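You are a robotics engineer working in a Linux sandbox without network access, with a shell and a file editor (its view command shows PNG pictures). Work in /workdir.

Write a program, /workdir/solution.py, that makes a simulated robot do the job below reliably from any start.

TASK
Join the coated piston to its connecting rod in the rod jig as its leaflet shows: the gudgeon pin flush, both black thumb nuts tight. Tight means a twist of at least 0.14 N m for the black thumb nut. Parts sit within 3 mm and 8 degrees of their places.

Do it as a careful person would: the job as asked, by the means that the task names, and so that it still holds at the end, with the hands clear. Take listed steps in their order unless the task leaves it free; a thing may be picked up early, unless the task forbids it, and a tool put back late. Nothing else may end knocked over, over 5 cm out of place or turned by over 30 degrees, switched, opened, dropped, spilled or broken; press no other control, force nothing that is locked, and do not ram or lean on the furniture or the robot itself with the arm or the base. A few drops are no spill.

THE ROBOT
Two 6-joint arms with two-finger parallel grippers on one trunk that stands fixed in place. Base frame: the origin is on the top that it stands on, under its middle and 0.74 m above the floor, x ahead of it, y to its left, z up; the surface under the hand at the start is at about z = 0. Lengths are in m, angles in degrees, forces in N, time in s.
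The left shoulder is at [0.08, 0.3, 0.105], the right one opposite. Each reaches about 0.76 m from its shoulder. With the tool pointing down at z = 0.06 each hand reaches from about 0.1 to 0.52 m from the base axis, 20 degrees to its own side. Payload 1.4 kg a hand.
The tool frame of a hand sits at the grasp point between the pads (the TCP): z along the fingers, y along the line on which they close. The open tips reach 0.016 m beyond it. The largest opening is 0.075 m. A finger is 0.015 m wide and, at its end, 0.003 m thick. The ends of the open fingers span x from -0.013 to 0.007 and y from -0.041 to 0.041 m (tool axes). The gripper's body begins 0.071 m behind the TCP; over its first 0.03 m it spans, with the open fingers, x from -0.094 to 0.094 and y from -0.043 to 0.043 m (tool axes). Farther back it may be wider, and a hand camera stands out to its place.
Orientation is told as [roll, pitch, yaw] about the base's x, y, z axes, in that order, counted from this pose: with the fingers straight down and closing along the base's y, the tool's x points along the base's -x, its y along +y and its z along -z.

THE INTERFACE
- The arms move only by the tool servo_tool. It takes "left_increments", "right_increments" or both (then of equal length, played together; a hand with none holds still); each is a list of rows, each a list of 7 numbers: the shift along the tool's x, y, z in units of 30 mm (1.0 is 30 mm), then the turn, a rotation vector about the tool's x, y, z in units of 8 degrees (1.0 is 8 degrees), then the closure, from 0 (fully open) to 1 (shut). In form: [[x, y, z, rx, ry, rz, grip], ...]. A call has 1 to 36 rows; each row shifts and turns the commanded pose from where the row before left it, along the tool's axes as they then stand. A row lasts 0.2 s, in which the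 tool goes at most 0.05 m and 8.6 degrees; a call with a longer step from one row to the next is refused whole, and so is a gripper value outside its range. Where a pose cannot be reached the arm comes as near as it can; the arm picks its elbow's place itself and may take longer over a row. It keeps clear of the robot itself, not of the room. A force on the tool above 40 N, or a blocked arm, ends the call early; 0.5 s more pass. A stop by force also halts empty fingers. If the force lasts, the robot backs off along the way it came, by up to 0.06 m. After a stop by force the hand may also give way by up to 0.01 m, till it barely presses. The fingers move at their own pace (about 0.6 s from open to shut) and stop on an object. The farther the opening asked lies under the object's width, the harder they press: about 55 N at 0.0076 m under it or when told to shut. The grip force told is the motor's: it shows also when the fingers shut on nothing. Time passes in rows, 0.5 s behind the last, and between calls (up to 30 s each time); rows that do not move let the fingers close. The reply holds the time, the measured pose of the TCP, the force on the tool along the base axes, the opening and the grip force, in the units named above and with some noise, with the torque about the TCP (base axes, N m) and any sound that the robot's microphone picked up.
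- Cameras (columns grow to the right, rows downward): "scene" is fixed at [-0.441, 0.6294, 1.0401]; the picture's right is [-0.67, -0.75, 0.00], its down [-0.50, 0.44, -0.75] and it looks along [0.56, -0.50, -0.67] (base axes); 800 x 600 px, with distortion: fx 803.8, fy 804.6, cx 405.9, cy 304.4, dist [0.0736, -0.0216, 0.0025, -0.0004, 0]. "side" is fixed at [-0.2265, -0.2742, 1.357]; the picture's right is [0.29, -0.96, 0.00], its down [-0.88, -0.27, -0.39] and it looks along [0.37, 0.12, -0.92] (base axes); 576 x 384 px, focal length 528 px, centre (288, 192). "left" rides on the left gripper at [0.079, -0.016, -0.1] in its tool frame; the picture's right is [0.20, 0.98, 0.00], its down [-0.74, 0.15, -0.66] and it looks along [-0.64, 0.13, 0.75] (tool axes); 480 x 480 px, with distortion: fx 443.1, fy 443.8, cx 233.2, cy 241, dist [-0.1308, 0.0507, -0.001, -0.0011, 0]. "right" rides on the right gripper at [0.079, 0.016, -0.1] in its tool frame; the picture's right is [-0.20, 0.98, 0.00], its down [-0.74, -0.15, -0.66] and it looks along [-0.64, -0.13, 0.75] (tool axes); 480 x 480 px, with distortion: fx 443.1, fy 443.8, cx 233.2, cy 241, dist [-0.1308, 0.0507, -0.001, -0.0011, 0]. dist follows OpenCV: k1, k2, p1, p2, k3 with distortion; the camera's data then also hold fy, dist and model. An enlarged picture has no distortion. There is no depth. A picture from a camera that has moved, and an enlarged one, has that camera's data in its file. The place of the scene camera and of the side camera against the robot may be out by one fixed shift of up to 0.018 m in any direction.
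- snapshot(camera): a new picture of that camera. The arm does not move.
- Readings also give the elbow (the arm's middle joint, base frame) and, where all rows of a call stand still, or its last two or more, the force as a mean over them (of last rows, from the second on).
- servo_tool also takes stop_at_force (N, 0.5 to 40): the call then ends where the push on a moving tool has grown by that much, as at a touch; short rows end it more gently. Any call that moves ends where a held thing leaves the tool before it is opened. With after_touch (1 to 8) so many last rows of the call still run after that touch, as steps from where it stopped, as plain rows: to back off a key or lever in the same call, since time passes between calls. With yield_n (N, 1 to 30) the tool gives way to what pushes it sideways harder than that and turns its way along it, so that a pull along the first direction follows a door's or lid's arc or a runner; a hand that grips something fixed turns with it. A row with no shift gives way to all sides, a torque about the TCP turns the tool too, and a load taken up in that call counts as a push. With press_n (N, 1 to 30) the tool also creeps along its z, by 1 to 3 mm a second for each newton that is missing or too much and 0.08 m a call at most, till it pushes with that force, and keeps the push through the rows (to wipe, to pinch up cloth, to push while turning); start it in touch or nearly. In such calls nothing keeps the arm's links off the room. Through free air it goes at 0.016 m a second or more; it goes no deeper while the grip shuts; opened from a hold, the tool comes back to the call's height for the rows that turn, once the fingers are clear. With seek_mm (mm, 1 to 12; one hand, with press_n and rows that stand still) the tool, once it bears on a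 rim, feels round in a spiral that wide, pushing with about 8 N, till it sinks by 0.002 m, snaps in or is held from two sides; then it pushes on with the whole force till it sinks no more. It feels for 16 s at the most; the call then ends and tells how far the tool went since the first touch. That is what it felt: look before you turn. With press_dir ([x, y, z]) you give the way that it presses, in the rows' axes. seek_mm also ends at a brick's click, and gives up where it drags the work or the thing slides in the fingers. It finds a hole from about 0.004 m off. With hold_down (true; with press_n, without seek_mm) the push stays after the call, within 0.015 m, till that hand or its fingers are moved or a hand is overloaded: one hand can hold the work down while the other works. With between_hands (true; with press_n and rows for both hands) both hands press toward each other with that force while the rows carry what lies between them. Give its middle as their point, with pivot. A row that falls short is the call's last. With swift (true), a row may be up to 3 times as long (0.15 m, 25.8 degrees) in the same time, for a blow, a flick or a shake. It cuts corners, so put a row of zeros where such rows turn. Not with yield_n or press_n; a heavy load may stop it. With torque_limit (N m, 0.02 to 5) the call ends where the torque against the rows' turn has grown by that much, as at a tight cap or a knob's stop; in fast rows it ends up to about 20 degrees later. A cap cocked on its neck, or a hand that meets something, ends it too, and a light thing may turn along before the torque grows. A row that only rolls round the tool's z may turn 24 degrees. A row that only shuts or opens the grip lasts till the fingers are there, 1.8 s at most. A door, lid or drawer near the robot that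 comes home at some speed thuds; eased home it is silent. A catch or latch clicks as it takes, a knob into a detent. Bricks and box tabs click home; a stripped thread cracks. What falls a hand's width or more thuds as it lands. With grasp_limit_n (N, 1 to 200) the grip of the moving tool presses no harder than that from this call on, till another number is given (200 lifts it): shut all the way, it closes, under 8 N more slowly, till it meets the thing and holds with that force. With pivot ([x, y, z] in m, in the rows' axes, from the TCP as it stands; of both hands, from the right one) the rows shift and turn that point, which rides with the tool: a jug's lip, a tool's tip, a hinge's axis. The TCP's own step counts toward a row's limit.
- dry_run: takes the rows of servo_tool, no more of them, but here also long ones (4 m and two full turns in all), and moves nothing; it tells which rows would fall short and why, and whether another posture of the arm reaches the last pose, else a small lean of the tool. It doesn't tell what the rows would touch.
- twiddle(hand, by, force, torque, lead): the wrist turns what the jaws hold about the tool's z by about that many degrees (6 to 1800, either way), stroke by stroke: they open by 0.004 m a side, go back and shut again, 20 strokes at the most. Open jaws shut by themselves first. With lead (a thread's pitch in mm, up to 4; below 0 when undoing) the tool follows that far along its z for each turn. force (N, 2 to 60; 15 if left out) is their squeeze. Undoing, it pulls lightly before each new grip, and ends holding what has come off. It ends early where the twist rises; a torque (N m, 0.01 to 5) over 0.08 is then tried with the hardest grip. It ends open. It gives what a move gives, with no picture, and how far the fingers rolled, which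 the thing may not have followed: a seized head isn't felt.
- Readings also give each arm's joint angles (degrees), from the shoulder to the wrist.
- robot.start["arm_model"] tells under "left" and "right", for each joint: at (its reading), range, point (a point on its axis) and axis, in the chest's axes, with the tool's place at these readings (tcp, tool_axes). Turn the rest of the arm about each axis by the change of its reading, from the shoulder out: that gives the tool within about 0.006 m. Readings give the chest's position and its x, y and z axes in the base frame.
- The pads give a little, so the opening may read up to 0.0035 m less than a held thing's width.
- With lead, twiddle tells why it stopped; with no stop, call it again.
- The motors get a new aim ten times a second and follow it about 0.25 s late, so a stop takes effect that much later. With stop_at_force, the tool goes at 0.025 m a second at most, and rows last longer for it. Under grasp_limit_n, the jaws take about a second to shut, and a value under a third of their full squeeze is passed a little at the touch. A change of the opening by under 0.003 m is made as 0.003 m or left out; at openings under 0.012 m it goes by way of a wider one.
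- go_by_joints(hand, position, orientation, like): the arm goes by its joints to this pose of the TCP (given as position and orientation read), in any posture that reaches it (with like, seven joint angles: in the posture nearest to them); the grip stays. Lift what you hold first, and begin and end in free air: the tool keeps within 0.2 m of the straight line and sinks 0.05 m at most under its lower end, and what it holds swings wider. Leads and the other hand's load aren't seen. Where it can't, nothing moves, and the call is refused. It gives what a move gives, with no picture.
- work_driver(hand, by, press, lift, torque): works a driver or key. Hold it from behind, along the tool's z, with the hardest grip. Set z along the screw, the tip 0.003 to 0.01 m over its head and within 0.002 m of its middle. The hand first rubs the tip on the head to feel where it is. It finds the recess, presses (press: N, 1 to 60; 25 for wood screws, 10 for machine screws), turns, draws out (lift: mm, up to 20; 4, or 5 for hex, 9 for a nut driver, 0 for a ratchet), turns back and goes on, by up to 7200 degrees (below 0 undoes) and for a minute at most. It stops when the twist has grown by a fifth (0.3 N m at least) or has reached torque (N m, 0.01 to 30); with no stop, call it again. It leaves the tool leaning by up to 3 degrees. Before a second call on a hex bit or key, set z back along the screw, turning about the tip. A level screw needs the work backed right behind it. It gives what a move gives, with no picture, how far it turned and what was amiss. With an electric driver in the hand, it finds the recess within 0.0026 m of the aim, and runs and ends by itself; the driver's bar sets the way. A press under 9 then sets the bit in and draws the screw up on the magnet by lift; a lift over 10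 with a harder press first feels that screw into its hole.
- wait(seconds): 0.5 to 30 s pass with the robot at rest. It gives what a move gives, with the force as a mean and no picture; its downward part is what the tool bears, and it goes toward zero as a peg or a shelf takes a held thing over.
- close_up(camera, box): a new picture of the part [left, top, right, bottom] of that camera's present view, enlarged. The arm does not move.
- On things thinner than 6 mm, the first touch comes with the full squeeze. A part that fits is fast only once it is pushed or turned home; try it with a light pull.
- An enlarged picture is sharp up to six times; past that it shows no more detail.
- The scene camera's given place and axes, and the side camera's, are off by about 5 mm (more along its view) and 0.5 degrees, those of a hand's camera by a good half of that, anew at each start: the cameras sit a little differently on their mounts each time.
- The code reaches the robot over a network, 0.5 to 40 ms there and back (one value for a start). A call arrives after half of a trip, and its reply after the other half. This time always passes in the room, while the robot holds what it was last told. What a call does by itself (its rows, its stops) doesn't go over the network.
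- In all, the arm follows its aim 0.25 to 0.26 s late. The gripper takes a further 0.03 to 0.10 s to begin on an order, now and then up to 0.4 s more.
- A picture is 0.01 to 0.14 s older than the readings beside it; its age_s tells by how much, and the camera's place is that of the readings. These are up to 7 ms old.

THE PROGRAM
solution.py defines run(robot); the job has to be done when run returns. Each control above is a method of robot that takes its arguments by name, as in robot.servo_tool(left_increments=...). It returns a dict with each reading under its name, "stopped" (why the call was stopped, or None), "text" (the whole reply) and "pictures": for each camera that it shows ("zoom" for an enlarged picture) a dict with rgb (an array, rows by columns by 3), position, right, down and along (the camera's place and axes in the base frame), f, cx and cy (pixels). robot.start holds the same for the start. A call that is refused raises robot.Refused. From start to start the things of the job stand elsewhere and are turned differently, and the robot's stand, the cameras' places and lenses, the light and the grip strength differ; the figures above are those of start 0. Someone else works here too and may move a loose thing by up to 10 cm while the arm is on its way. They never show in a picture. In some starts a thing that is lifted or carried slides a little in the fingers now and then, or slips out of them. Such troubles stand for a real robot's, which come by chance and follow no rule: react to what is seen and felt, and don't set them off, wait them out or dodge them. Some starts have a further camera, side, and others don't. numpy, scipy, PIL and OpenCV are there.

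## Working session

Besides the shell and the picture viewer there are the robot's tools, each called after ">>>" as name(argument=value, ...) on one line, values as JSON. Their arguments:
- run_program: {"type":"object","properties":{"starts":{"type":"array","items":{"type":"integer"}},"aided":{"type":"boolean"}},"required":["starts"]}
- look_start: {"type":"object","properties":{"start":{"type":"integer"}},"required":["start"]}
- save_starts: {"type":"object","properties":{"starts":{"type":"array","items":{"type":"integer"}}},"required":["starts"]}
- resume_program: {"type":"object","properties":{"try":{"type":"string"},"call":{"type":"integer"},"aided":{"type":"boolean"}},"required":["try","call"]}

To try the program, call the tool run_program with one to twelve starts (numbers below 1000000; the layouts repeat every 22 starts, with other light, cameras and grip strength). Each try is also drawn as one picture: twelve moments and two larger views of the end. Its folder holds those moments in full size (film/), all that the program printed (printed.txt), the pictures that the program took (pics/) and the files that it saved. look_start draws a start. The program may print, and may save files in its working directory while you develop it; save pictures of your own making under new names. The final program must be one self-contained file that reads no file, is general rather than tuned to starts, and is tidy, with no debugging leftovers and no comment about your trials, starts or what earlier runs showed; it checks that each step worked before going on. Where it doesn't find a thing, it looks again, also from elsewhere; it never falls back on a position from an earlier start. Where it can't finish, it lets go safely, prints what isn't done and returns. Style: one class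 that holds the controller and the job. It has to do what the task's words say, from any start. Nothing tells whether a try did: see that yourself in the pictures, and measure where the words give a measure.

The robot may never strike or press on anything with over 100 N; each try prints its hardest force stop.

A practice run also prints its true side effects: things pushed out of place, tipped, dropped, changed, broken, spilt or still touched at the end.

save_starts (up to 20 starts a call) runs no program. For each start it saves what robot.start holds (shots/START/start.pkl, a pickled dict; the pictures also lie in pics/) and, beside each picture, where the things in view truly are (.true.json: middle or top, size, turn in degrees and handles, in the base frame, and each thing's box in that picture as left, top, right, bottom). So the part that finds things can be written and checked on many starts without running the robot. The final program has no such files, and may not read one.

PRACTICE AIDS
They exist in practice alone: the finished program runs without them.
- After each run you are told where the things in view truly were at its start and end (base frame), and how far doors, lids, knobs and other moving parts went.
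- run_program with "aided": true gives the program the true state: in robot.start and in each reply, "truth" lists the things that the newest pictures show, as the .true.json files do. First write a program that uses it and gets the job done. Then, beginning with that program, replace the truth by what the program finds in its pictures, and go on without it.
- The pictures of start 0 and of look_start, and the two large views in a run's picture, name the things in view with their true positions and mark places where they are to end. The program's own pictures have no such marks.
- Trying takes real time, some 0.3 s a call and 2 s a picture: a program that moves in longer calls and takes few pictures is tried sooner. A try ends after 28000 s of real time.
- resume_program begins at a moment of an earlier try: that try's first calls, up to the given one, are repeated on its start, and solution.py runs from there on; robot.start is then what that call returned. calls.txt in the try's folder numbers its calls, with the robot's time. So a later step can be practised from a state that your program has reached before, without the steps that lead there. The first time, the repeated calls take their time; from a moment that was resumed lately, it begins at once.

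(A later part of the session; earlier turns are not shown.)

```bash
cd /workdir && cat src/g_look.py
```

```text
    # ------------------------------------------------------------ looking

    def find_mount(self, hand):
        """Where a hand's camera truly sits on the tool, from how it sees the fingers."""
        view, tool = make_view(self.robot.start['pictures'][hand]), read_tool(self.robot.start, hand)
        *fingers, palm = hand_bodies(tool, self.arms[hand].opening, SEEN_FINGERS)
        guesses = np.array(list(product((-5, 0, 5), (-5, 0, 5), (-12, -4, 4, 12)))) * MM
        fits = [fit([view], fingers, [palm], view.pose, spread([3, 3, 5], 0.12), (22, 14, 8, 5, 3, 3),
                    view.pose @ frame(guess) @ inverse(view.pose), 4) for guess in guesses]
        return inverse(max(fits, key=lambda each: each.score).move @ tool) @ view.pose

    def picture(self, camera, around=None, size=None):
        """A view from a camera, whole or enlarged to a size round a point."""
        self.loosen()
        if around is None:
            view = make_view(self.robot.snapshot(camera=camera)['pictures'][camera])
            self.wood.setdefault(camera, wood_hue(view))
            self.lenses[camera] = Record(camera=camera, pose=view.pose, focal=view.focal, centre=view.centre, size=view.size)
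        else:
            whole = self.lenses[camera]
            self.place_view(whole)
            half = np.clip(size * pixels_per_metre(whole, around) / 2, whole.size[0] / 12, whole.size[1] / 2 - 1)
            middle = np.clip(project(whole, around), half, whole.size - 1 - half)
            box = np.r_[middle - half, middle + half].round().astype(int).tolist()
            view = make_view(self.robot.close_up(camera=camera, box=box)['pictures']['zoom'])
        view.camera = camera
        self.place_view(view)
        return view

    def place_view(self, view):
        """Gives a new view its camera's true pose, as far as it is known, and what of the robot may hide things."""
        view.screens = self.trunk() + [(shape, pose) for hand in HANDS for shape, pose in self.bodies(hand)
                                       if shape is not CAMERA_BODY.get(view.camera)]
        if view.camera in HANDS:
            view.pose = self.tool(view.camera) @ self.arms[view.camera].mount

    # ------------------------------------------------------------ one Kalman filter for the arms, cameras and parts

    def allot(self, spreads):
        """Makes room in the covariance for some further errors."""
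        start = len(self.doubt)
        self.doubt = block_diag(self.doubt, np.diag(np.square(spreads)))
        return slice(start, len(self.doubt))

    def tool_effects(self, hand, point):
        """How a point of a hand moves and turns for each of the errors."""
        arm, effects = self.arms[hand], np.zeros((6, len(self.doubt)))
        joints = joint_effects(arm.base, self.joints(hand), point)
        effects[:, arm.slot] = np.c_[joints, joints, np.eye(6, 3), np.zeros((6, 6))]
        return effects

    def camera_effects(self, hand, point):
        effects = self.tool_effects(hand, point)
        effects[:, self.arms[hand].slot][:, MOUNT] = twist_effects(self.tool(hand), point)
        return effects

    def thing_effects(self, thing, point):
        effects = np.zeros((6, len(self.doubt)))
        for hand, arm in self.arms.items():
            if arm.load is thing:
                effects = self.tool_effects(hand, point)
        effects[:, thing.slot] = twist_effects(thing.pose, point)
        return effects

    def fade(self, slot, kept, spreads):
        """Forgets a share of what was learnt about some errors, which have these spreads when nothing is known."""
        self.doubt[:, slot] *= kept
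        self.doubt[slot] = (self.doubt[slot].T * kept).T
        self.doubt[slot, slot] += np.diag((1 - kept ** 2) * np.square(spreads))

    def loosen(self):
        """Forgets what was learnt about the joints' play, as far as they have moved since."""
        for arm in self.arms.values():
            moved, kept = np.abs(arm.read - arm.sighted), np.ones(len(ARM_DOUBT))
            if moved.max() > 0.1 * DEG:
                kept[PLAY] = np.exp(-(moved + 0.3 * moved.max()) / (6 * DEG) - 0.02)
                self.fade(arm.slot, kept, ARM_DOUBT)
                arm.errors, arm.sighted = arm.errors * kept, arm.read
        self.note(self.readings)

    def jostle(self, part, kept):
        """Allows for a part that is in place having moved within its play."""
        place = self.jig.pose @ part.place
        part.pose = place @ twist_pose(kept * pose_twist(inverse(place) @ part.pose))
        self.fade(part.slot, kept, KINDS[part.kind].play)

    def unsettle(self, part, millimetres, degrees, axes=None, anew=False):
        """Allows for a part having moved by about so much, along and about some axes through its middle."""
        middle = carry(part.pose, part.shape.middle)
        moves = np.linalg.solve(twist_effects(part.pose, middle), twist_effects(frame(middle, axes), middle))
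        moves = moves * spread(millimetres, degrees)
        if anew:
            self.doubt[part.slot] = self.doubt[:, part.slot] = 0
        self.doubt[part.slot, part.slot] += moves @ moves.T

    def correct(self, change):
        for part in self.parts:
            if part.pose is not None:
                part.pose = part.pose @ twist_pose(change[part.slot])
        for thing, hand in product([self.jig, *self.parts], HANDS):
            thing.biases[hand].value += change[thing.biases[hand].slot]
        for hand, arm in self.arms.items():
            arm.errors = arm.errors + change[arm.slot]
            arm.base = frame(arm.errors[SHIFT]) @ ARM_BASE[hand]
            arm.mount = twist_pose(arm.errors[MOUNT]) @ arm.given_mount
            if arm.load:
                arm.hold = arm.hold @ twist_pose(change[arm.load.slot])
        self.note(self.readings)

    def sight(self, view, thing):
        """Fits a thing to a view and learns from it; tells whether it was there, or None if it could not show.

        A fit has a bias that stays while the thing is seen from the same side. A part that is not yet in place and
        not quite where it should be is taken to have slid, if it fits well nearby."""
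        middle, screens = carry(thing.pose, thing.shape.middle), self.things(thing)
        count = len(visible_edges(view, [(thing.shape, thing.pose)], screens, 4)[0])
        if count < max(25, 0.25 * min(pixels_per_metre(view, middle) * thing.shape.radius, 200)):
            return None
        bias, sight = thing.biases[view.camera], unit(view.pose[:3, 3] - middle) @ thing.pose[:3, :3]
        kept = np.exp(-angle_between(sight, bias.sight) / 20 - abs(np.log(count / bias.count)) - 0.005)
        self.fade(bias.slot, kept, np.ones(6))
        bias.value, bias.sight, bias.count = kept * bias.value, sight, count
        effects = self.thing_effects(thing, middle) - self.camera_effects(view.camera, middle)
        slack = np.sqrt(np.diag(effects @ self.doubt @ effects.T))
        effects[:, bias.slot] = root = square_root(blur(view, [(thing.shape, thing.pose)], screens, middle, spread(3, 3)))

        def seeming():
            return frame(middle) @ twist_pose(root @ bias.value) @ frame(-middle) @ thing.pose

        prior = effects @ self.doubt @ effects.T
        result = locate(view, thing.shape, seeming(), screens, prior, np.minimum(slack, np.sqrt(np.diag(prior))), self.rng)
        if thing.place is None and (result.score < LEAST_SCORE or result.twist @ np.linalg.solve(prior, result.twist) > 25):
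            wider = prior + np.diag(spread(3, 3) ** 2)
            other = locate(view, thing.shape, seeming(), screens, wider, np.sqrt(np.diag(wider)), self.rng)
            if other.score > max(LEAST_SCORE, result.score + 0.03):
                self.unsettle(thing, 3, 3)
                prior, result = wider, other
        if result.score < LEAST_SCORE - 0.04:
            return False
        seen = inverse(view.pose) @ result.move @ seeming()
        for _ in range(3):
            self.correct(self.doubt @ effects.T @ np.linalg.solve(prior, gap_at(middle, seeming(), view.pose @ seen)))
            self.place_view(view)
        gain = self.doubt @ effects.T @ np.linalg.inv(prior)
        self.doubt = self.doubt - gain @ (prior - result.covariance) @ gain.T
        return True

    def take_bearings(self, hand):
        """Learns where a hand's camera is from the jig in a whole picture; tells whether the jig was there."""
        return self.sight(self.picture(hand), self.jig)

    def enlarge(self, hand, part, mates):
        """A view of a part in which the jig and some mates have been sighted. Where most of these don't fit, the camera
        is not where it seems to be, and takes its bearings anew."""
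        for again in (False, True):
            view = self.picture(hand, carry(part.pose, part.shape.middle), 2 * part.shape.radius + 0.05)
            fits = [self.sight(view, thing) for thing in [self.jig, *mates]]
            if again or fits.count(False) <= max(1, fits.count(True) - 1):
                return view
            slot = self.arms[hand].slot
            self.doubt[slot, slot][PLAY, PLAY] += np.eye(6) * (0.5 * DEG) ** 2
            self.take_bearings(hand)

    def look_at(self, hand, part, mates=()):
        return self.sight(self.enlarge(hand, part, mates), part)

    # ------------------------------------------------------------ finding the jig and what stands round it

    def jig_in(self, view):
        """The pose of the jig in a view from afar, or None."""
        bench = silhouette(view, [(mesh(block(150, 480, -400, 150, 0, 100)), np.eye(4))]) & ~silhouette(view, view.screens)
        colours = colour_maps(view, self.wood[view.camera])
        spots = blob_spots(view, colours['green'] * bench, 0.05, 0.055, 4)
        spots += blob_spots(view, colours['grey'] * bench, 0.1, 0, 5)
        poses = [frame(spot * [1, 1, 0]) @ turned(EZ, yaw) for spot in spots for yaw in range(-30, 31, 10)]
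        fits = search(view, JIG, poses, [], FLAT, 0.05)
        if not fits or fits[0].score < LEAST_SCORE or fits[0].count < 120:
            return None
        spot, yaw = ray_at_height(view, project(view, fits[0].pose[:3, 3]), 0), rotation_vector(fits[0].pose)[2]
        return frame(spot) @ turned(EZ, yaw / DEG)

    def find_jig(self):
        """Finds the jig, and the leaflet beside it, from afar; the arms swing aside till both show clearly."""
        clearest = -1
        for swing in (25, 0, -35):
            for hand, side in zip(HANDS, (1, -1)):
                self.travel(hand, PARKED + [side * swing * DEG, 0, 0, 0, 0, 0])
            for camera in sorted(self.robot.start['pictures'], key=lambda camera: camera in HANDS):
                if self.jig.pose is None or camera not in HANDS:
                    view = self.picture(camera)
                    jig = self.jig_in(view)
                    clearness, leaflet = (-1, None) if jig is None else self.leaflet_in(view, jig)
                    if clearness > clearest:
                        clearest, self.jig.pose = clearness, jig
                        self.room.update(furniture=(FURNITURE, jig), leaflet=leaflet)
                    if clearest > 0.55:
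                        return
        if self.jig.pose is None:
            raise Trouble('the jig was not found')

    def leaflet_in(self, view, jig):
        """How clearly a view from afar shows the leaflet, and the room to leave for it: a whole strip if it is not seen."""
        poses = [jig @ frame((0.2, y, 0)) @ turned(EZ, yaw) for y in (-0.1, 0, 0.1) for yaw in range(-8, 9, 2)]
        white = colour_maps(view, self.wood[view.camera])['white']
        covered = silhouette(view, view.screens, 4)
        fits = search(view, LEAFLET, poses, [], FLAT * [1, 1, 0.1, 0.2, 0.2, 1], 0.06, 6)
        for each in fits:
            each.shown, each.colour, each.around = colour_match(view, white, LEAFLET, each.pose, covered)
        best = max(fits, key=lambda each: each.score * np.sqrt(each.shown) * (each.colour - each.around + 0.1))
        if best.score < 0.5 or best.shown < 0.25 or best.colour < max(0.5, best.around) or abs(best.pose[2, 3]) > 0.06:
            return 0, (LEAFLET_ZONE, jig)
        return best.score * best.shown, (LEAFLET_ROOM, lowered(view.pose[:3, 3], LEAFLET, best.pose))

    def find_tray(self, view):
        """Looks for the tray beside the jig, in each view that shows more of its outline than those before."""
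        usual = self.jig.pose @ frame((-0.08, -0.2, 0))
        shown = len(visible_edges(view, [(TRAY, usual)], [], 4)[0])
        if shown > max(60, self.tray_shown):
            best = search(view, TRAY, [usual @ turned(EZ, yaw) for yaw in range(-6, 7, 3)], [], FLAT, 0.04)[0]
            if best.score > 0.55:
                self.room['tray'], self.tray_shown = (TRAY, lowered(view.pose[:3, 3], TRAY, best.pose)), shown

    def park(self, hand):
        return self.travel(hand, PARKED)

    def calibrating_views(self, hand, count=5):
        """Looks at the jig from postures as unlike each other as may be, view by view."""
        options = self.viewpoints(hand, carry(self.jig.pose, JIG.middle), (0.24, 0.4), (35, 90), 5000)
        tried, good = [], 0
        while good < count and len(tried) < 3 * count and len(options):
            if good:
                choice = np.argmax(np.linalg.norm(options[:, None] - tried, axis=2).min(1))
            else:
                choice = np.argmin(np.linalg.norm(options - np.median(options, axis=0), axis=1))
            tried.append(options[choice])
            options = np.delete(options, choice, axis=0)
            if self.travel(hand, tried[-1]):
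                view = self.picture(hand)
                if self.sight(view, self.jig):
                    good += 1
                    if good > 1:
                        yield view
        if good < 3:
            raise Trouble('the %s hand could not see the jig' % hand)

    def cells_shown(self, view, cells, screens):
        """Tells for each spot of the table whether a view shows it, and all round it, sharply enough."""
        points = (cells[:, None] + [[0.03, 0, 0.01], [-0.03, 0, 0.01], [0, 0.03, 0.01], [0, -0.03, 0.01]]).reshape(-1, 3)
        seen = carry(inverse(view.pose), points)
        spots = pixels(view, seen)
        shown = ((spots > 0) & (spots < view.size)).all(1) & (np.linalg.norm(seen, axis=1) < 0.5)
        shown &= unit(view.pose[:3, 3] - points)[:, 2] > 0.6
        shown[shown] = ~hidden(view, seen[shown], front_triangles(view, screens + [(POSTS, self.jig.pose)]))
        return shown.reshape(-1, 4).all(1)

    def scanning_views(self, hand, cells):
        """Takes views from above, one by one, till the hand has seen what it can of some spots of the table."""
        arm = self.arms[hand]
        options = np.concatenate([self.viewpoints(hand, cell, (0.25, 0.42), (50, 90), 300)[:10]
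                                  for cell in cells[::len(cells) // 25 + 1]] + [np.zeros((0, 6))])
        lens, shown = Record(**vars(self.lenses[hand])), np.zeros((len(options), len(cells)), bool)
        for k, tool in enumerate(forward(arm.base, options)):
            lens.pose = tool @ arm.mount
            shown[k] = self.cells_shown(lens, cells, hand_bodies(tool, arm.opening))
        while shown.any():
            choice = np.argmax(shown.sum(1))
            shown[choice] = False
            if self.travel(hand, options[choice]):
                view = self.picture(hand)
                self.sight(view, self.jig)
                shown &= ~self.cells_shown(view, cells, view.screens)
                yield view

    def table_cells(self, apart=0.1):
        """Spots of the table where a part may lie: not under the leaflet, and apart from the robot."""
        cells = carry(self.jig.pose, list(product(np.arange(-0.23, 0.27, 0.035), np.arange(-0.32, 0.32, 0.035), [0])))
        for centre in (ARM_BASE['left'], ARM_BASE['right'], np.eye(4)):
            cells = cells[np.linalg.norm(cells - centre[:3, 3], axis=1) > apart]
        leaflet, pose = self.room['leaflet']
        beyond = (carry(inverse(pose), cells)[:, :2] > leaflet.points[:, :2].min(0)).all(1)
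        beyond &= carry(inverse(pose), cells)[:, 1] < leaflet.points[:, 1].max()
        return cells[(cells[:, 0] > 0.06) & ~beyond]
```

```bash
cd /workdir && cat src/b_things.py; cat off.py; cat t43.py
```

```text
# ---------------------------------------------------------------- the things of the job

PLATE, CUP_FLOOR, BORE, ROD_LENGTH, CAP_BLOCK = 8.4, 2.25, 29.35, 73.35, 15.7
STUD, STUD_LENGTH, PIN_END = 28.0, 29.3, 24.3


def jig_mesh():
    solids = [block(-74.35, 74.35, -59.45, 59.45, 0, PLATE), tube(29.4, 33.9, PLATE, PLATE + 3.1, sides=48)]
    for a in (1, -1):
        solids.append(block(a * 37.8, a * 48.75, -13.35, 13.35, PLATE, PLATE + 93.75))
        for b in (1, -1):
            lip = [(8.45, 76.2), (13.35, 76.2), (13.35, 94.15), (10.75, 94.15), (8.45, 90.1)]
            solids += [prism([(b * y, PLATE + z) for y, z in lip], a * 33.05, a * 37.8, 'x'),
                       tube(2, 4.9, PLATE, PLATE + 2, at=(a * 62.85, b * 47.85, 0), sides=16)]
    return mesh(*solids)


def piston_mesh():
    profile = [(0, 0), *((25.8, z) for z in (0, 18.25, 20.5, 38.45, 41.15, 45.7)), (23.8, 45.7), (21, 40), (21, 8), (0, 8)]
    points, faces = lathe(profile, sides=48)
    flat = np.isin(np.arange(len(points)) % len(profile), (3, 4))
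    points[flat, 1] = np.clip(points[flat, 1], -23.85 * MM, 23.85 * MM)
    solids = [(points, faces)]
    solids += [tube(24.8, 25.82, *groove, sides=48) for groove in ((6.4, 7.8), (11.2, 12.35), (15.45, 17.15))]
    for a in (1, -1):
        solids += [block(-12.7, 12.7, a * 8.25, a * 19.8, 8, 40.45),
                   tube(0, 8.4, a * 8.2, a * 23.9, axis='y', at=(0, 0, BORE))]
    return mesh(*solids)


def rod_mesh():
    solids = [tube(8.55, 11.6, -7.65, 7.65, axis='y'), prism([(-5.75, 9.9), (5.75, 9.9), (11, 52.5), (-11, 52.5)], -1, 1),
              tube(16.65, 23, -7.85, 7.85, axis='y', at=(0, 0, ROD_LENGTH), arc=(180, 360))]
    for a in (1, -1):
        solids += [prism([(a * 6.75, 8.4), (a * 12.05, 52.5), (a * 9.05, 52.5), (a * 3.85, 9.4)], -5.65, 5.65),
                   block(a * 17.45, a * 36.65, -7.7, 7.7, ROD_LENGTH - 21.4, ROD_LENGTH - 0.05),
                   tube(0, 2.5, ROD_LENGTH - 1, ROD_LENGTH + STUD_LENGTH, at=(a * STUD, 0, 0), sides=16)]
    return mesh(*solids)


def cap_mesh():
    solids = [tube(16.85, 22.3, -7.9, 7.9, axis='y', arc=(0, 180))]
    for a in (1, -1):
        solids += [block(a * 20.5, a * 36.9, -7.75, 7.75, 0.05, CAP_BLOCK),
                   tube(0, 3.05, 1, CAP_BLOCK + 0.05, at=(a * STUD, 0, 0), sides=16)]
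    return mesh(*solids)


def flanged(inner, outer, rim, inside, outside):
    return [(inner, -outside), (rim, -outside), (rim, -inside), (outer, -inside),
            (outer, inside), (rim, inside), (rim, outside), (inner, outside)]


JIG = jig_mesh()
POSTS = mesh(block(33, 50, -14, 14, 0, 104), block(-50, -33, -14, 14, 0, 104))
SHAPES = dict(
    cup=mesh(lathe([(0, 0), (29, 0), (29, 13.75), (26.55, 13.75), (26.55, CUP_FLOOR), (0, CUP_FLOOR)], sides=48)),
    piston=piston_mesh(),
    rod=rod_mesh(),
    pin=mesh(lathe([(4.6, -PIN_END), (6.85, -PIN_END), (8, -22.8), (8, 22.8), (6.85, PIN_END), (4.6, PIN_END)], axis='y'),
             gloss=2.5),
    shell=mesh(lathe(flanged(13.8, 16.45, 19.5, 8.4, 10.4), axis='y', arc=(180, 360))),
    spool=mesh(lathe(flanged(0, 13.6, 16.05, 11.1, 15.25), axis='y')),
    cap=cap_mesh(),
    nut=mesh(lathe([(2.8, 0), (5.05, 0), (5.05, 8.65), (9.95, 8.65), (9.95, 18.55), (9.1, 19.6), (2.8, 19.6)])))

UPRIGHT, OVERTURNED, ON_FACE = np.eye(4), turned(EY, 180), turned(EX, 90)
ON_EDGE, ON_SKIRT = turned(EY, 65), [ON_FACE @ turned(EZ, roll) for roll in range(0, 180, 30)]
FLAT, LEANING = np.array([0.01, 0.01, 0.01, 0.03, 0.03, 0.2]), np.array([0.01, 0.01, 0.01, 0.2, 0.2, 0.2])

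# The turns that leave a part the same.
TWO_WAYS = np.array([UPRIGHT, turned(EZ, 180)])
ROUND_Z = np.array([turned(EZ, angle) for angle in range(0, 360, 15)])
ROUND_Y = np.array([way @ turned(EY, angle) for way in TWO_WAYS for angle in range(0, 360, 10)])

# For each kind of part: its colour, its symmetry, the turns that it usually and rarely lies in, how flat it lies, its
# weight and the squeeze that it is held with (N), its play when in place, and where it can be held: a point (mm), the
# fingers' line and the width.
KINDS = dict(
    cup=Record(colour='red', alike=ROUND_Z, rests=[UPRIGHT], rare=[OVERTURNED, ON_FACE], slack=FLAT, weight=0.1, squeeze=10,
               play=spread((0.3, 0.3, 0.2), (0.15, 0.15, 1)), grips=[((0, 0, 12), EY, 58.5)]),
    piston=Record(colour='grey', alike=TWO_WAYS, rests=[UPRIGHT], rare=[OVERTURNED, *ON_SKIRT], slack=FLAT, weight=1.2,
                  squeeze=50, play=spread((0.8, 0.8, 0.3), (0.2, 0.2, 3)),
                  grips=[((0, 0, 41.6), (x, 1, 0), 51.5) for x in (-0.42, -0.33, 0.33, 0.42)]),
    rod=Record(colour='grey', alike=TWO_WAYS, rests=[ON_FACE], rare=[ON_EDGE], slack=FLAT, weight=2.1, squeeze=50,
               play=spread((0.7, 0.9, 0.4), (1, 0.6, 1.5)),
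               grips=[((0, 0, z), EX, 23) for z in (30, 36, 41.5)] + [((0, 0, 91), EX, 61.5)]),
    pin=Record(colour='white', alike=ROUND_Y, rests=[UPRIGHT], rare=[ON_FACE], slack=LEANING, weight=0.5, squeeze=40,
               play=spread((0.8, 1.5, 0.4), (0.6, 1, 2)), grips=[((0, 18, 0), EX, 16)]),
    shell=Record(colour='copper', alike=TWO_WAYS, rests=[UPRIGHT, OVERTURNED], rare=[ON_FACE], slack=LEANING, weight=0.1,
                 squeeze=14, play=spread((0.6, 1.2, 0.5), (1.5, 3, 2)),
                 grips=[((x, 0, z), EY, 21) for x, z in ((0, -18), (9, -15), (15.5, -7))]),
    spool=Record(colour='white', alike=ROUND_Y, rests=[UPRIGHT], rare=[ON_FACE], slack=LEANING, weight=0.3, squeeze=14,
                 play=spread((0.6, 1.3, 0.5), (1.5, 1, 2)), grips=[((0, 0, 0), EY, 30.5)]),
    cap=Record(colour='grey', alike=TWO_WAYS, rests=[UPRIGHT], rare=[OVERTURNED, ON_FACE], slack=FLAT, weight=1.1,
               squeeze=35, play=spread((0.7, 1.2, 0.5), (1.5, 0.8, 1.5)),
               grips=[((x, 0, z), EY, 16) for x, z in ((0, 21), (28, 11))]),
    nut=Record(colour='black', alike=ROUND_Z, rests=[UPRIGHT], rare=[OVERTURNED, ON_FACE], slack=LEANING, weight=0.1,
               squeeze=20, play=spread((0.8, 1.2, 0.7), (1.5, 1.5, 1)), grips=[((0, 0, 14), EY, 20)]))
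# Poorer grips, for moving a part on the table when it is hemmed in or has fallen over.
SPARE_GRIPS = dict(cup=[((0, 0, 4), EY, 58.5)], rod=[((24, 0, 67), EY, 15.5)], pin=[((0, 0, 0), EY, 49)],
                   piston=[((0, 0, z), rest[0, :3], 51.5) for z in (5, 30, 41.6) for rest in ON_SKIRT],
                   shell=[((0, 9.4, -0.5), EX, 39)], spool=[((0, 13, 0), EX, 32)],
                   cap=[((0, 7.9, 18.0), EZ, 6.3)])
# How many degrees from a rest, and if need be how many mm above the table, a part may be let go.
LEANS = dict(cup=14, piston=20, rod=14, pin=20, shell=20, spool=20, cap=26, nut=13)
FALLS = dict(shell=(0, 8), cap=(0, 6))
PARTS = ('cup', 'piston', 'rod', 'shell', 'shell', 'spool', 'cap', 'pin', 'nut', 'nut')


def gate(mate, contact, lead, millimetres, degrees):
    return Record(mate=mate, contact=contact * MM, lead=lead * MM, fit=spread(millimetres, degrees))


def step(name, kind, place, run, gates, drop=1, ways=(EZ,), back=BACK_OFF):
    return [Record(name=name, kind=kind, place=place, way=way, run=run * MM, drop=drop * MM, back=back,
                   gates=[Record(point=-each.lead * way @ place[:3, :3], **vars(each)) for each in gates]) for way in ways]


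def above(height, aside=0):
    return frame((aside * MM, 0, height * MM))


# The leaflet's steps, each with its ways. A part's place is given in the jig's axes. It comes in along a way (the run,
# mm) and is let go the drop (mm) short of its place. At a gate, so many mm short of its place, it meets a close fit with
# a mate: there a point that leads it by so many mm has to be lined up within so many mm and degrees, in the jig's axes.
CUP_SEAT = PLATE + 0.4
SMALL_END = CUP_SEAT + CUP_FLOOR + BORE
BIG_END = SMALL_END + ROD_LENGTH
STUD_GATE = gate('rod', STUD_LENGTH - CAP_BLOCK, 0, (0.4, 0.4, 0.8), (2, 2, 6))
STEPS = [step('cup', 'cup', above(CUP_SEAT), 101, [gate('jig', 2.7, 0, (0.4, 0.4, 0.8), (0.8, 0.8, 6))], 0.3),
         step('piston', 'piston', above(CUP_SEAT + CUP_FLOOR), 99, [gate('cup', 11.5, 0, (0.5, 0.5, 0.8), 0.9)]),
         step('rod', 'rod', above(SMALL_END), 50,
              [gate('piston', 22.7, 11, (1.2, 0.4, 0.8), 1.1), gate('jig', 10.3, -52, (0.4, 0.7, 0.8), 0.8),
               gate('piston', 3.3, 11, (2.5, 0.35, 0.8), (1, 1.5, 2))]),
         step('gudgeon pin', 'pin', above(SMALL_END), 65,
              [gate('piston', 48.2, PIN_END, (0.6, 1, 0.6), (0.9, 6, 0.9))], 20, (EY, -EY)),
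         step('lower shell', 'shell', above(BIG_END - 0.5), 56, [gate('rod', 10.8, 10, (1, 0.3, 0.8), (1, 1.5, 0.7))]),
         step('journal', 'spool', above(BIG_END - 1), 52, [gate('lower shell', 8.8, 0, (1, 0.35, 0.8), (0.9, 6, 0.9))]),
         step('upper shell', 'shell', above(BIG_END - 0.4) @ OVERTURNED, 38,
              [gate('journal', 8, 0, (1, 0.35, 0.8), (1, 1.5, 0.9))], 4),
         step('cap', 'cap', above(BIG_END), 42,
              [gate('rod', STUD_LENGTH, 0, (0.35, 0.35, 0.8), (0.8, 0.6, 0.5)),
               gate('upper shell', 8.7, 0, (0.8, 0.35, 0.8), (1.2, 1, 1))], 4),
         step('near nut', 'nut', above(BIG_END + CAP_BLOCK, -STUD), 23, [STUD_GATE], 7, back=6 * MM),
         step('far nut', 'nut', above(BIG_END + CAP_BLOCK, STUD), 23, [STUD_GATE], 7, back=6 * MM)]

# The mates that tell only where they are, and whose turn they share. The bearing's parts are centred on the rod before
# they are let go, so that their plays don't add up.
GUIDES = dict(cup='jig', shell='rod', spool='rod')
CENTRING = Record(mate='rod', contact=0, point=np.zeros(3), fit=spread((2, 0.25, 2), (2, 6, 2)))
PUSH_GATE = Record(mate='piston', point=np.zeros(3), fit=spread((1, 0.4, 1), (0.8, 2, 3)))
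FLUSH, NEARLY_FLUSH, PUSH_OPENING = 0.7 * MM, 5.5 * MM, 13 * MM
CIRCLE = np.array([turned(EY, angle)[:3, 0] for angle in range(0, 360, 9)])
SHOVE, HARDEST_SHOVE = 2, 10
NUT_OPENING, OVER_NUT, THREAD_START = 30 * MM, 18 * MM, 5 * MM
NUT_SQUEEZE, STROKES, TIGHT = 35, 40, 0.25
ATTEMPTS, LEGS = 9, 5
HOVER, ENTERED = 1.5 * MM, 1.2 * MM
NUDGES = [np.array(signs) * size for size in (1.5, 3)
          for signs in ((0, 0, 0), (0, 0, 0), (1, 1, 1), (-1, -1, -1), (1, -1, -1), (-1, 1, 1))]


def on_table(shape, turn, spot=(0, 0), height=0.0):
    """The pose of a shape that lies in some turn with its middle over a spot."""
    middle = carry(turn, shape.middle)
    return frame((spot[0] - middle[0], spot[1] - middle[1], height - carry(turn, shape.points)[:, 2].min())) @ turn


def nearest_up(kind, rests, pose):
    """Of the directions of a part that point up in some rests, the one that does so most nearly in a pose."""
    ups = np.concatenate([(rest @ KINDS[kind].alike)[:, 2, :3] for rest in rests]) @ pose[:3, :3].T
    return ups[np.argmax(ups[:, 2])]


def lies_as_usual(kind, pose):
    return nearest_up(kind, KINDS[kind].rests, pose)[2] > 0.8


def tipped(kind, pose, rests, most):
    """A part's pose on the table, tipped toward the nearest of some rests by some degrees at most."""
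    shape, up = SHAPES[kind], nearest_up(kind, rests, pose)
    turn = turned(np.cross(up, EZ) / (np.hypot(*up[:2]) + 1e-9), min(angle_between(up, EZ), most))
    return on_table(shape, turn @ frame(axes=pose[:3, :3]), carry(pose, shape.middle), carry(pose, shape.points)[:, 2].min())


def release_pose(kind, pose, former):
    """How a part that lay in a former pose is let go so that it tips into a pose. A shell rolls off its tip."""
    if kind == 'shell' and pose[2, 2] > 0.9 and former[2, 2] < -0.9:
        return on_table(SHAPES[kind], frame(axes=pose[:3, :3]) @ turned(EY, 98), pose[:2, 3])
    return tipped(kind, pose, [former], LEANS[kind])


def pinch_width(shape, tool, width):
    """The opening at which the fingers, opened round a width, meet a shape, with 1.5 mm to spare round them."""
    x, y, z = carry(inverse(tool), cloud(shape, 2 * MM)).T
    depth, back, front, _, _, outer = (np.array(FINGER)[::-1] * MM).T
    inside = np.min([x - np.interp(z, depth, back), np.interp(z, depth, front) - x, depth[-1] - z,
                     width / 2 + 2 * PICK_GAP + np.interp(z, depth, outer) - np.abs(y)], axis=0)
    return 2 * np.abs(y[inside > -1.5 * MM]).max() if z.min() > -0.055 else np.inf


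@cache
def grasps(kind, spare=False):
    """The ways to hold a kind of part: the tool's poses in its axes, the widths and how good each hold is."""
    found, tried = [], set()
    grips = [(*grip, 0) for grip in KINDS[kind].grips] + [(*grip, 4) for grip in SPARE_GRIPS.get(kind, []) * spare]
    for (point, line, width, penalty), side in product(grips, (1, -1)):
        y = side * unit(np.array(line, float))
        z = -EY if y[2] else -EZ
        level = frame(np.array(point) * MM, np.c_[np.cross(y, z), y, z])
        for tilt in range(0, 360, 5):
            centred = level @ turned(EY, tilt)
            alike = [tuple(each.ravel()) for each in (KINDS[kind].alike @ centred).round(4)]
            if alike[0] in tried:
                continue
            tried.update(alike)
            for bite, back in product((2.3, 3.8, 5.3, 7.3, 11), (0, 2.5)):
                tool = centred @ frame((back * MM, 0, (bite - FINGER[0][0]) * MM))
                pinch = pinch_width(SHAPES[kind], tool, width * MM)
                if pinch < (width + 3) * MM:
                    merit = np.interp(bite, (2, 5, 11), (2, 6, 7)) + 0.05 * back * (bite - 4) - penalty
                    found.append((tool, pinch, merit))
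    return Record(**dict(zip(('tools', 'widths', 'merits'), map(np.array, zip(*found)))))


def nut_grasp(tilt):
    """The tool's pose in a nut's axes, with the fingers on all of its knurl and tilted about the line between them."""
    return frame((0, 0, 14 * MM), DOWN) @ turned(EY, tilt) @ frame((4 * MM, 0, (6 - FINGER[0][0]) * MM))


NUT_TILTS = np.arange(-25, 26, 5)
NUT_GRASPS = Record(tools=np.array([nut_grasp(tilt) for tilt in NUT_TILTS]), widths=np.full(len(NUT_TILTS), 20 * MM),
                    merits=6 - np.abs(NUT_TILTS) / 10)


def setting_grasps(kind):
    return NUT_GRASPS if kind == 'nut' else grasps(kind)


@cache
def pushes():
    """The ways in which the fingertips can stand against the pin's end, astride its hole, in the form of grasps."""
    tips, found = body_points(hand_bodies(np.eye(4), PUSH_OPENING)[:2], MM), []
    for slant, side in product(range(0, 75, 5), (90, -90)):
        tool = turned(EX, 90 + slant) @ turned(EZ, side)
        _, y, z = carry(tool, tips).T
        touching = frame((0, PIN_END * MM - y.min(), -z[y < y.min() + 0.3 * MM].mean()))
        found.append((touching @ tool, PUSH_OPENING, 6 - slant / 30))
    return Record(**dict(zip(('tools', 'widths', 'merits'), map(np.array, zip(*found)))))


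# What else stands on the bench: the leaflet and the tray, and in the jig's axes the trolley, the wall and other work.
LEAFLET = mesh(prism([(0, 0), (147, 258), (149, 258), (2, 0)], -206, 206))
LEAFLET_ROOM = mesh(prism([(-8, 0), (139, 262), (155, 262), (8, 0)], -213, 213))
TRAY_HEIGHT = 7
TRAY = mesh(block(-35.2, 35.2, -100.6, 100.6, 0, TRAY_HEIGHT))
FURNITURE = mesh(block(-400, 380, -700, -345, -20, 155), block(-60, 90, -530, -450, 0, 205),
                 block(-450, -310, -560, -420, 0, 420), block(370, 380, -600, 750, 0, 600),
                 block(-130, 175, 345, 600, 0, 50), prism([(175, 0), (370, 0), (323, 260)], 350, 750))
LEAFLET_ZONE = mesh(prism([(175, 0), (370, 0), (323, 260)], -350, 350))
WORK_AREA = mesh(block(-280, 290, -345, 335, 0, 45))
# offline access to a checkpoint: from off import *; j=ck(14,0,'survey')
import sys; sys.path.insert(0,'/workdir')
from solution import *
from showp import grid
import solution
solution.LOG=sys.stdout
def rundir(run,start): return glob.glob('/workdir/runs/%03d_start%d*'%(run,start))[0] if not glob.glob('/workdir/runs/%03d_start%d'%(run,start)) else '/workdir/runs/%03d_start%d'%(run,start)
def ck(run,start,name):
    d=UK(open(rundir(run,start)+'/ck_%s.pkl'%name,'rb')).load(); s=Dev.__new__(Dev); vars(s).update(d['job']); s.patch()
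    for a in s.arms.values():
        if not hasattr(a,'sag'): a.sag=np.zeros(6); a.sides=np.zeros(6); a.breaks=np.array([BREAKS,BREAKS])
    return s
def getview(run,start,n):
    d=UK(open(rundir(run,start)+'/v/%03d.pkl'%n,'rb')).load(); v=Record(**d); v.rgb=cv2.imdecode(d['png'],1); v.tones=cv2.GaussianBlur(np.log(v.rgb.astype(np.float32)+25),(0,0),.8); v.responses={}; return v
def draw(v,plain=False,spacing=7):
    img=v.rgb.copy()
    if not plain:
        B=[(sh,v.pose@T) for k,r,s,sh,T in v.drawn]
        for (k,r,s,sh,T),b in zip(v.drawn,B):
            P,A=visible_edges(v,[b],[x for x in v.things if not(x[0] is sh and np.linalg.norm(x[1][:3,3]-b[1][:3,3])<.01 and angle_between(x[1][:3,2],b[1][:3,2])<90)],spacing)
            for u,w in project(v,P): cv2.circle(img,(int(u*16),int(w*16)),12,(0,255,0) if r else (255,0,0),-1,cv2.LINE_AA,4)
    return img
if __name__=='__main__':
    a=sys.argv; plain='-p' in a; a=[x for x in a if x!='-p']; run,cols,size=map(int,a[1:4]); ims=[];lab=[]
    for x in a[4:]:
        st,ns=x.split(':')
        for n in ns.split(','): ims.append(draw(getview(run,int(st),int(n)),plain)); lab.append('%s:%s'%(st,n))
    grid(ims,cols,size,labels=lab)
from off import *
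solution.LOG=open('/dev/null','w')
for x in sys.argv[1:]:
    run,st=map(int,x.split(':')); j=ck(run,st,'survey'); j.errand=None; out=[]; t0=time.time()
    for a in j.arms.values(): a.read=PARKED.copy()
    j.room.setdefault('tray',(TRAY,j.jig.pose@frame((-.08,-.2,0))))
    if j.room["leaflet"][0] is LEAFLET: j.room["leaflet"]=(LEAFLET_ROOM,j.room["leaflet"][1])
    def pick(p): out.append('%s%s %s%.0f'%(p.part.kind,'' if p.stops[1].step else '~',p.hand[0],p.rating)+''.join('(%.1f)'%(s.room*1e3) for s in p.stops if s.room<ROOMS[0])); j.arms[p.hand].load=None; j.errand=p
    def put_down(h,pose): q=j.errand.part; q.pose=tipped(q.kind,pose,KINDS[q.kind].rests+KINDS[q.kind].rare,28)
    j.pick=pick; j.put_down=put_down
    for ways in STEPS:
        try: p=j.fetch(ways); q=p.part
        except Trouble as e: out.append('!!'+str(e)); q=(j.loose(ways[0].kind) or [p for p in j.missing() if p.kind==ways[0].kind])[0]
        q.pose=j.seat(ways[0])
        if q.kind=='pin':
          for step in ways:
            stop=j.jig_stop(step,3.5*MM); stop.move,stop.back,stop.gap=stop.move*.032/step.run,0,0
            p=j.open_up(q,pushes(),[stop]); out.append('push '+(p and '%s%.0f'%(p.hand[0],p.rating) or '!!'))
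        q.place=ways[0].place; j.placed[ways[0].name]=q
    print(x,', '.join(out),'%.0fs'%(time.time()-t0),flush=True)
```

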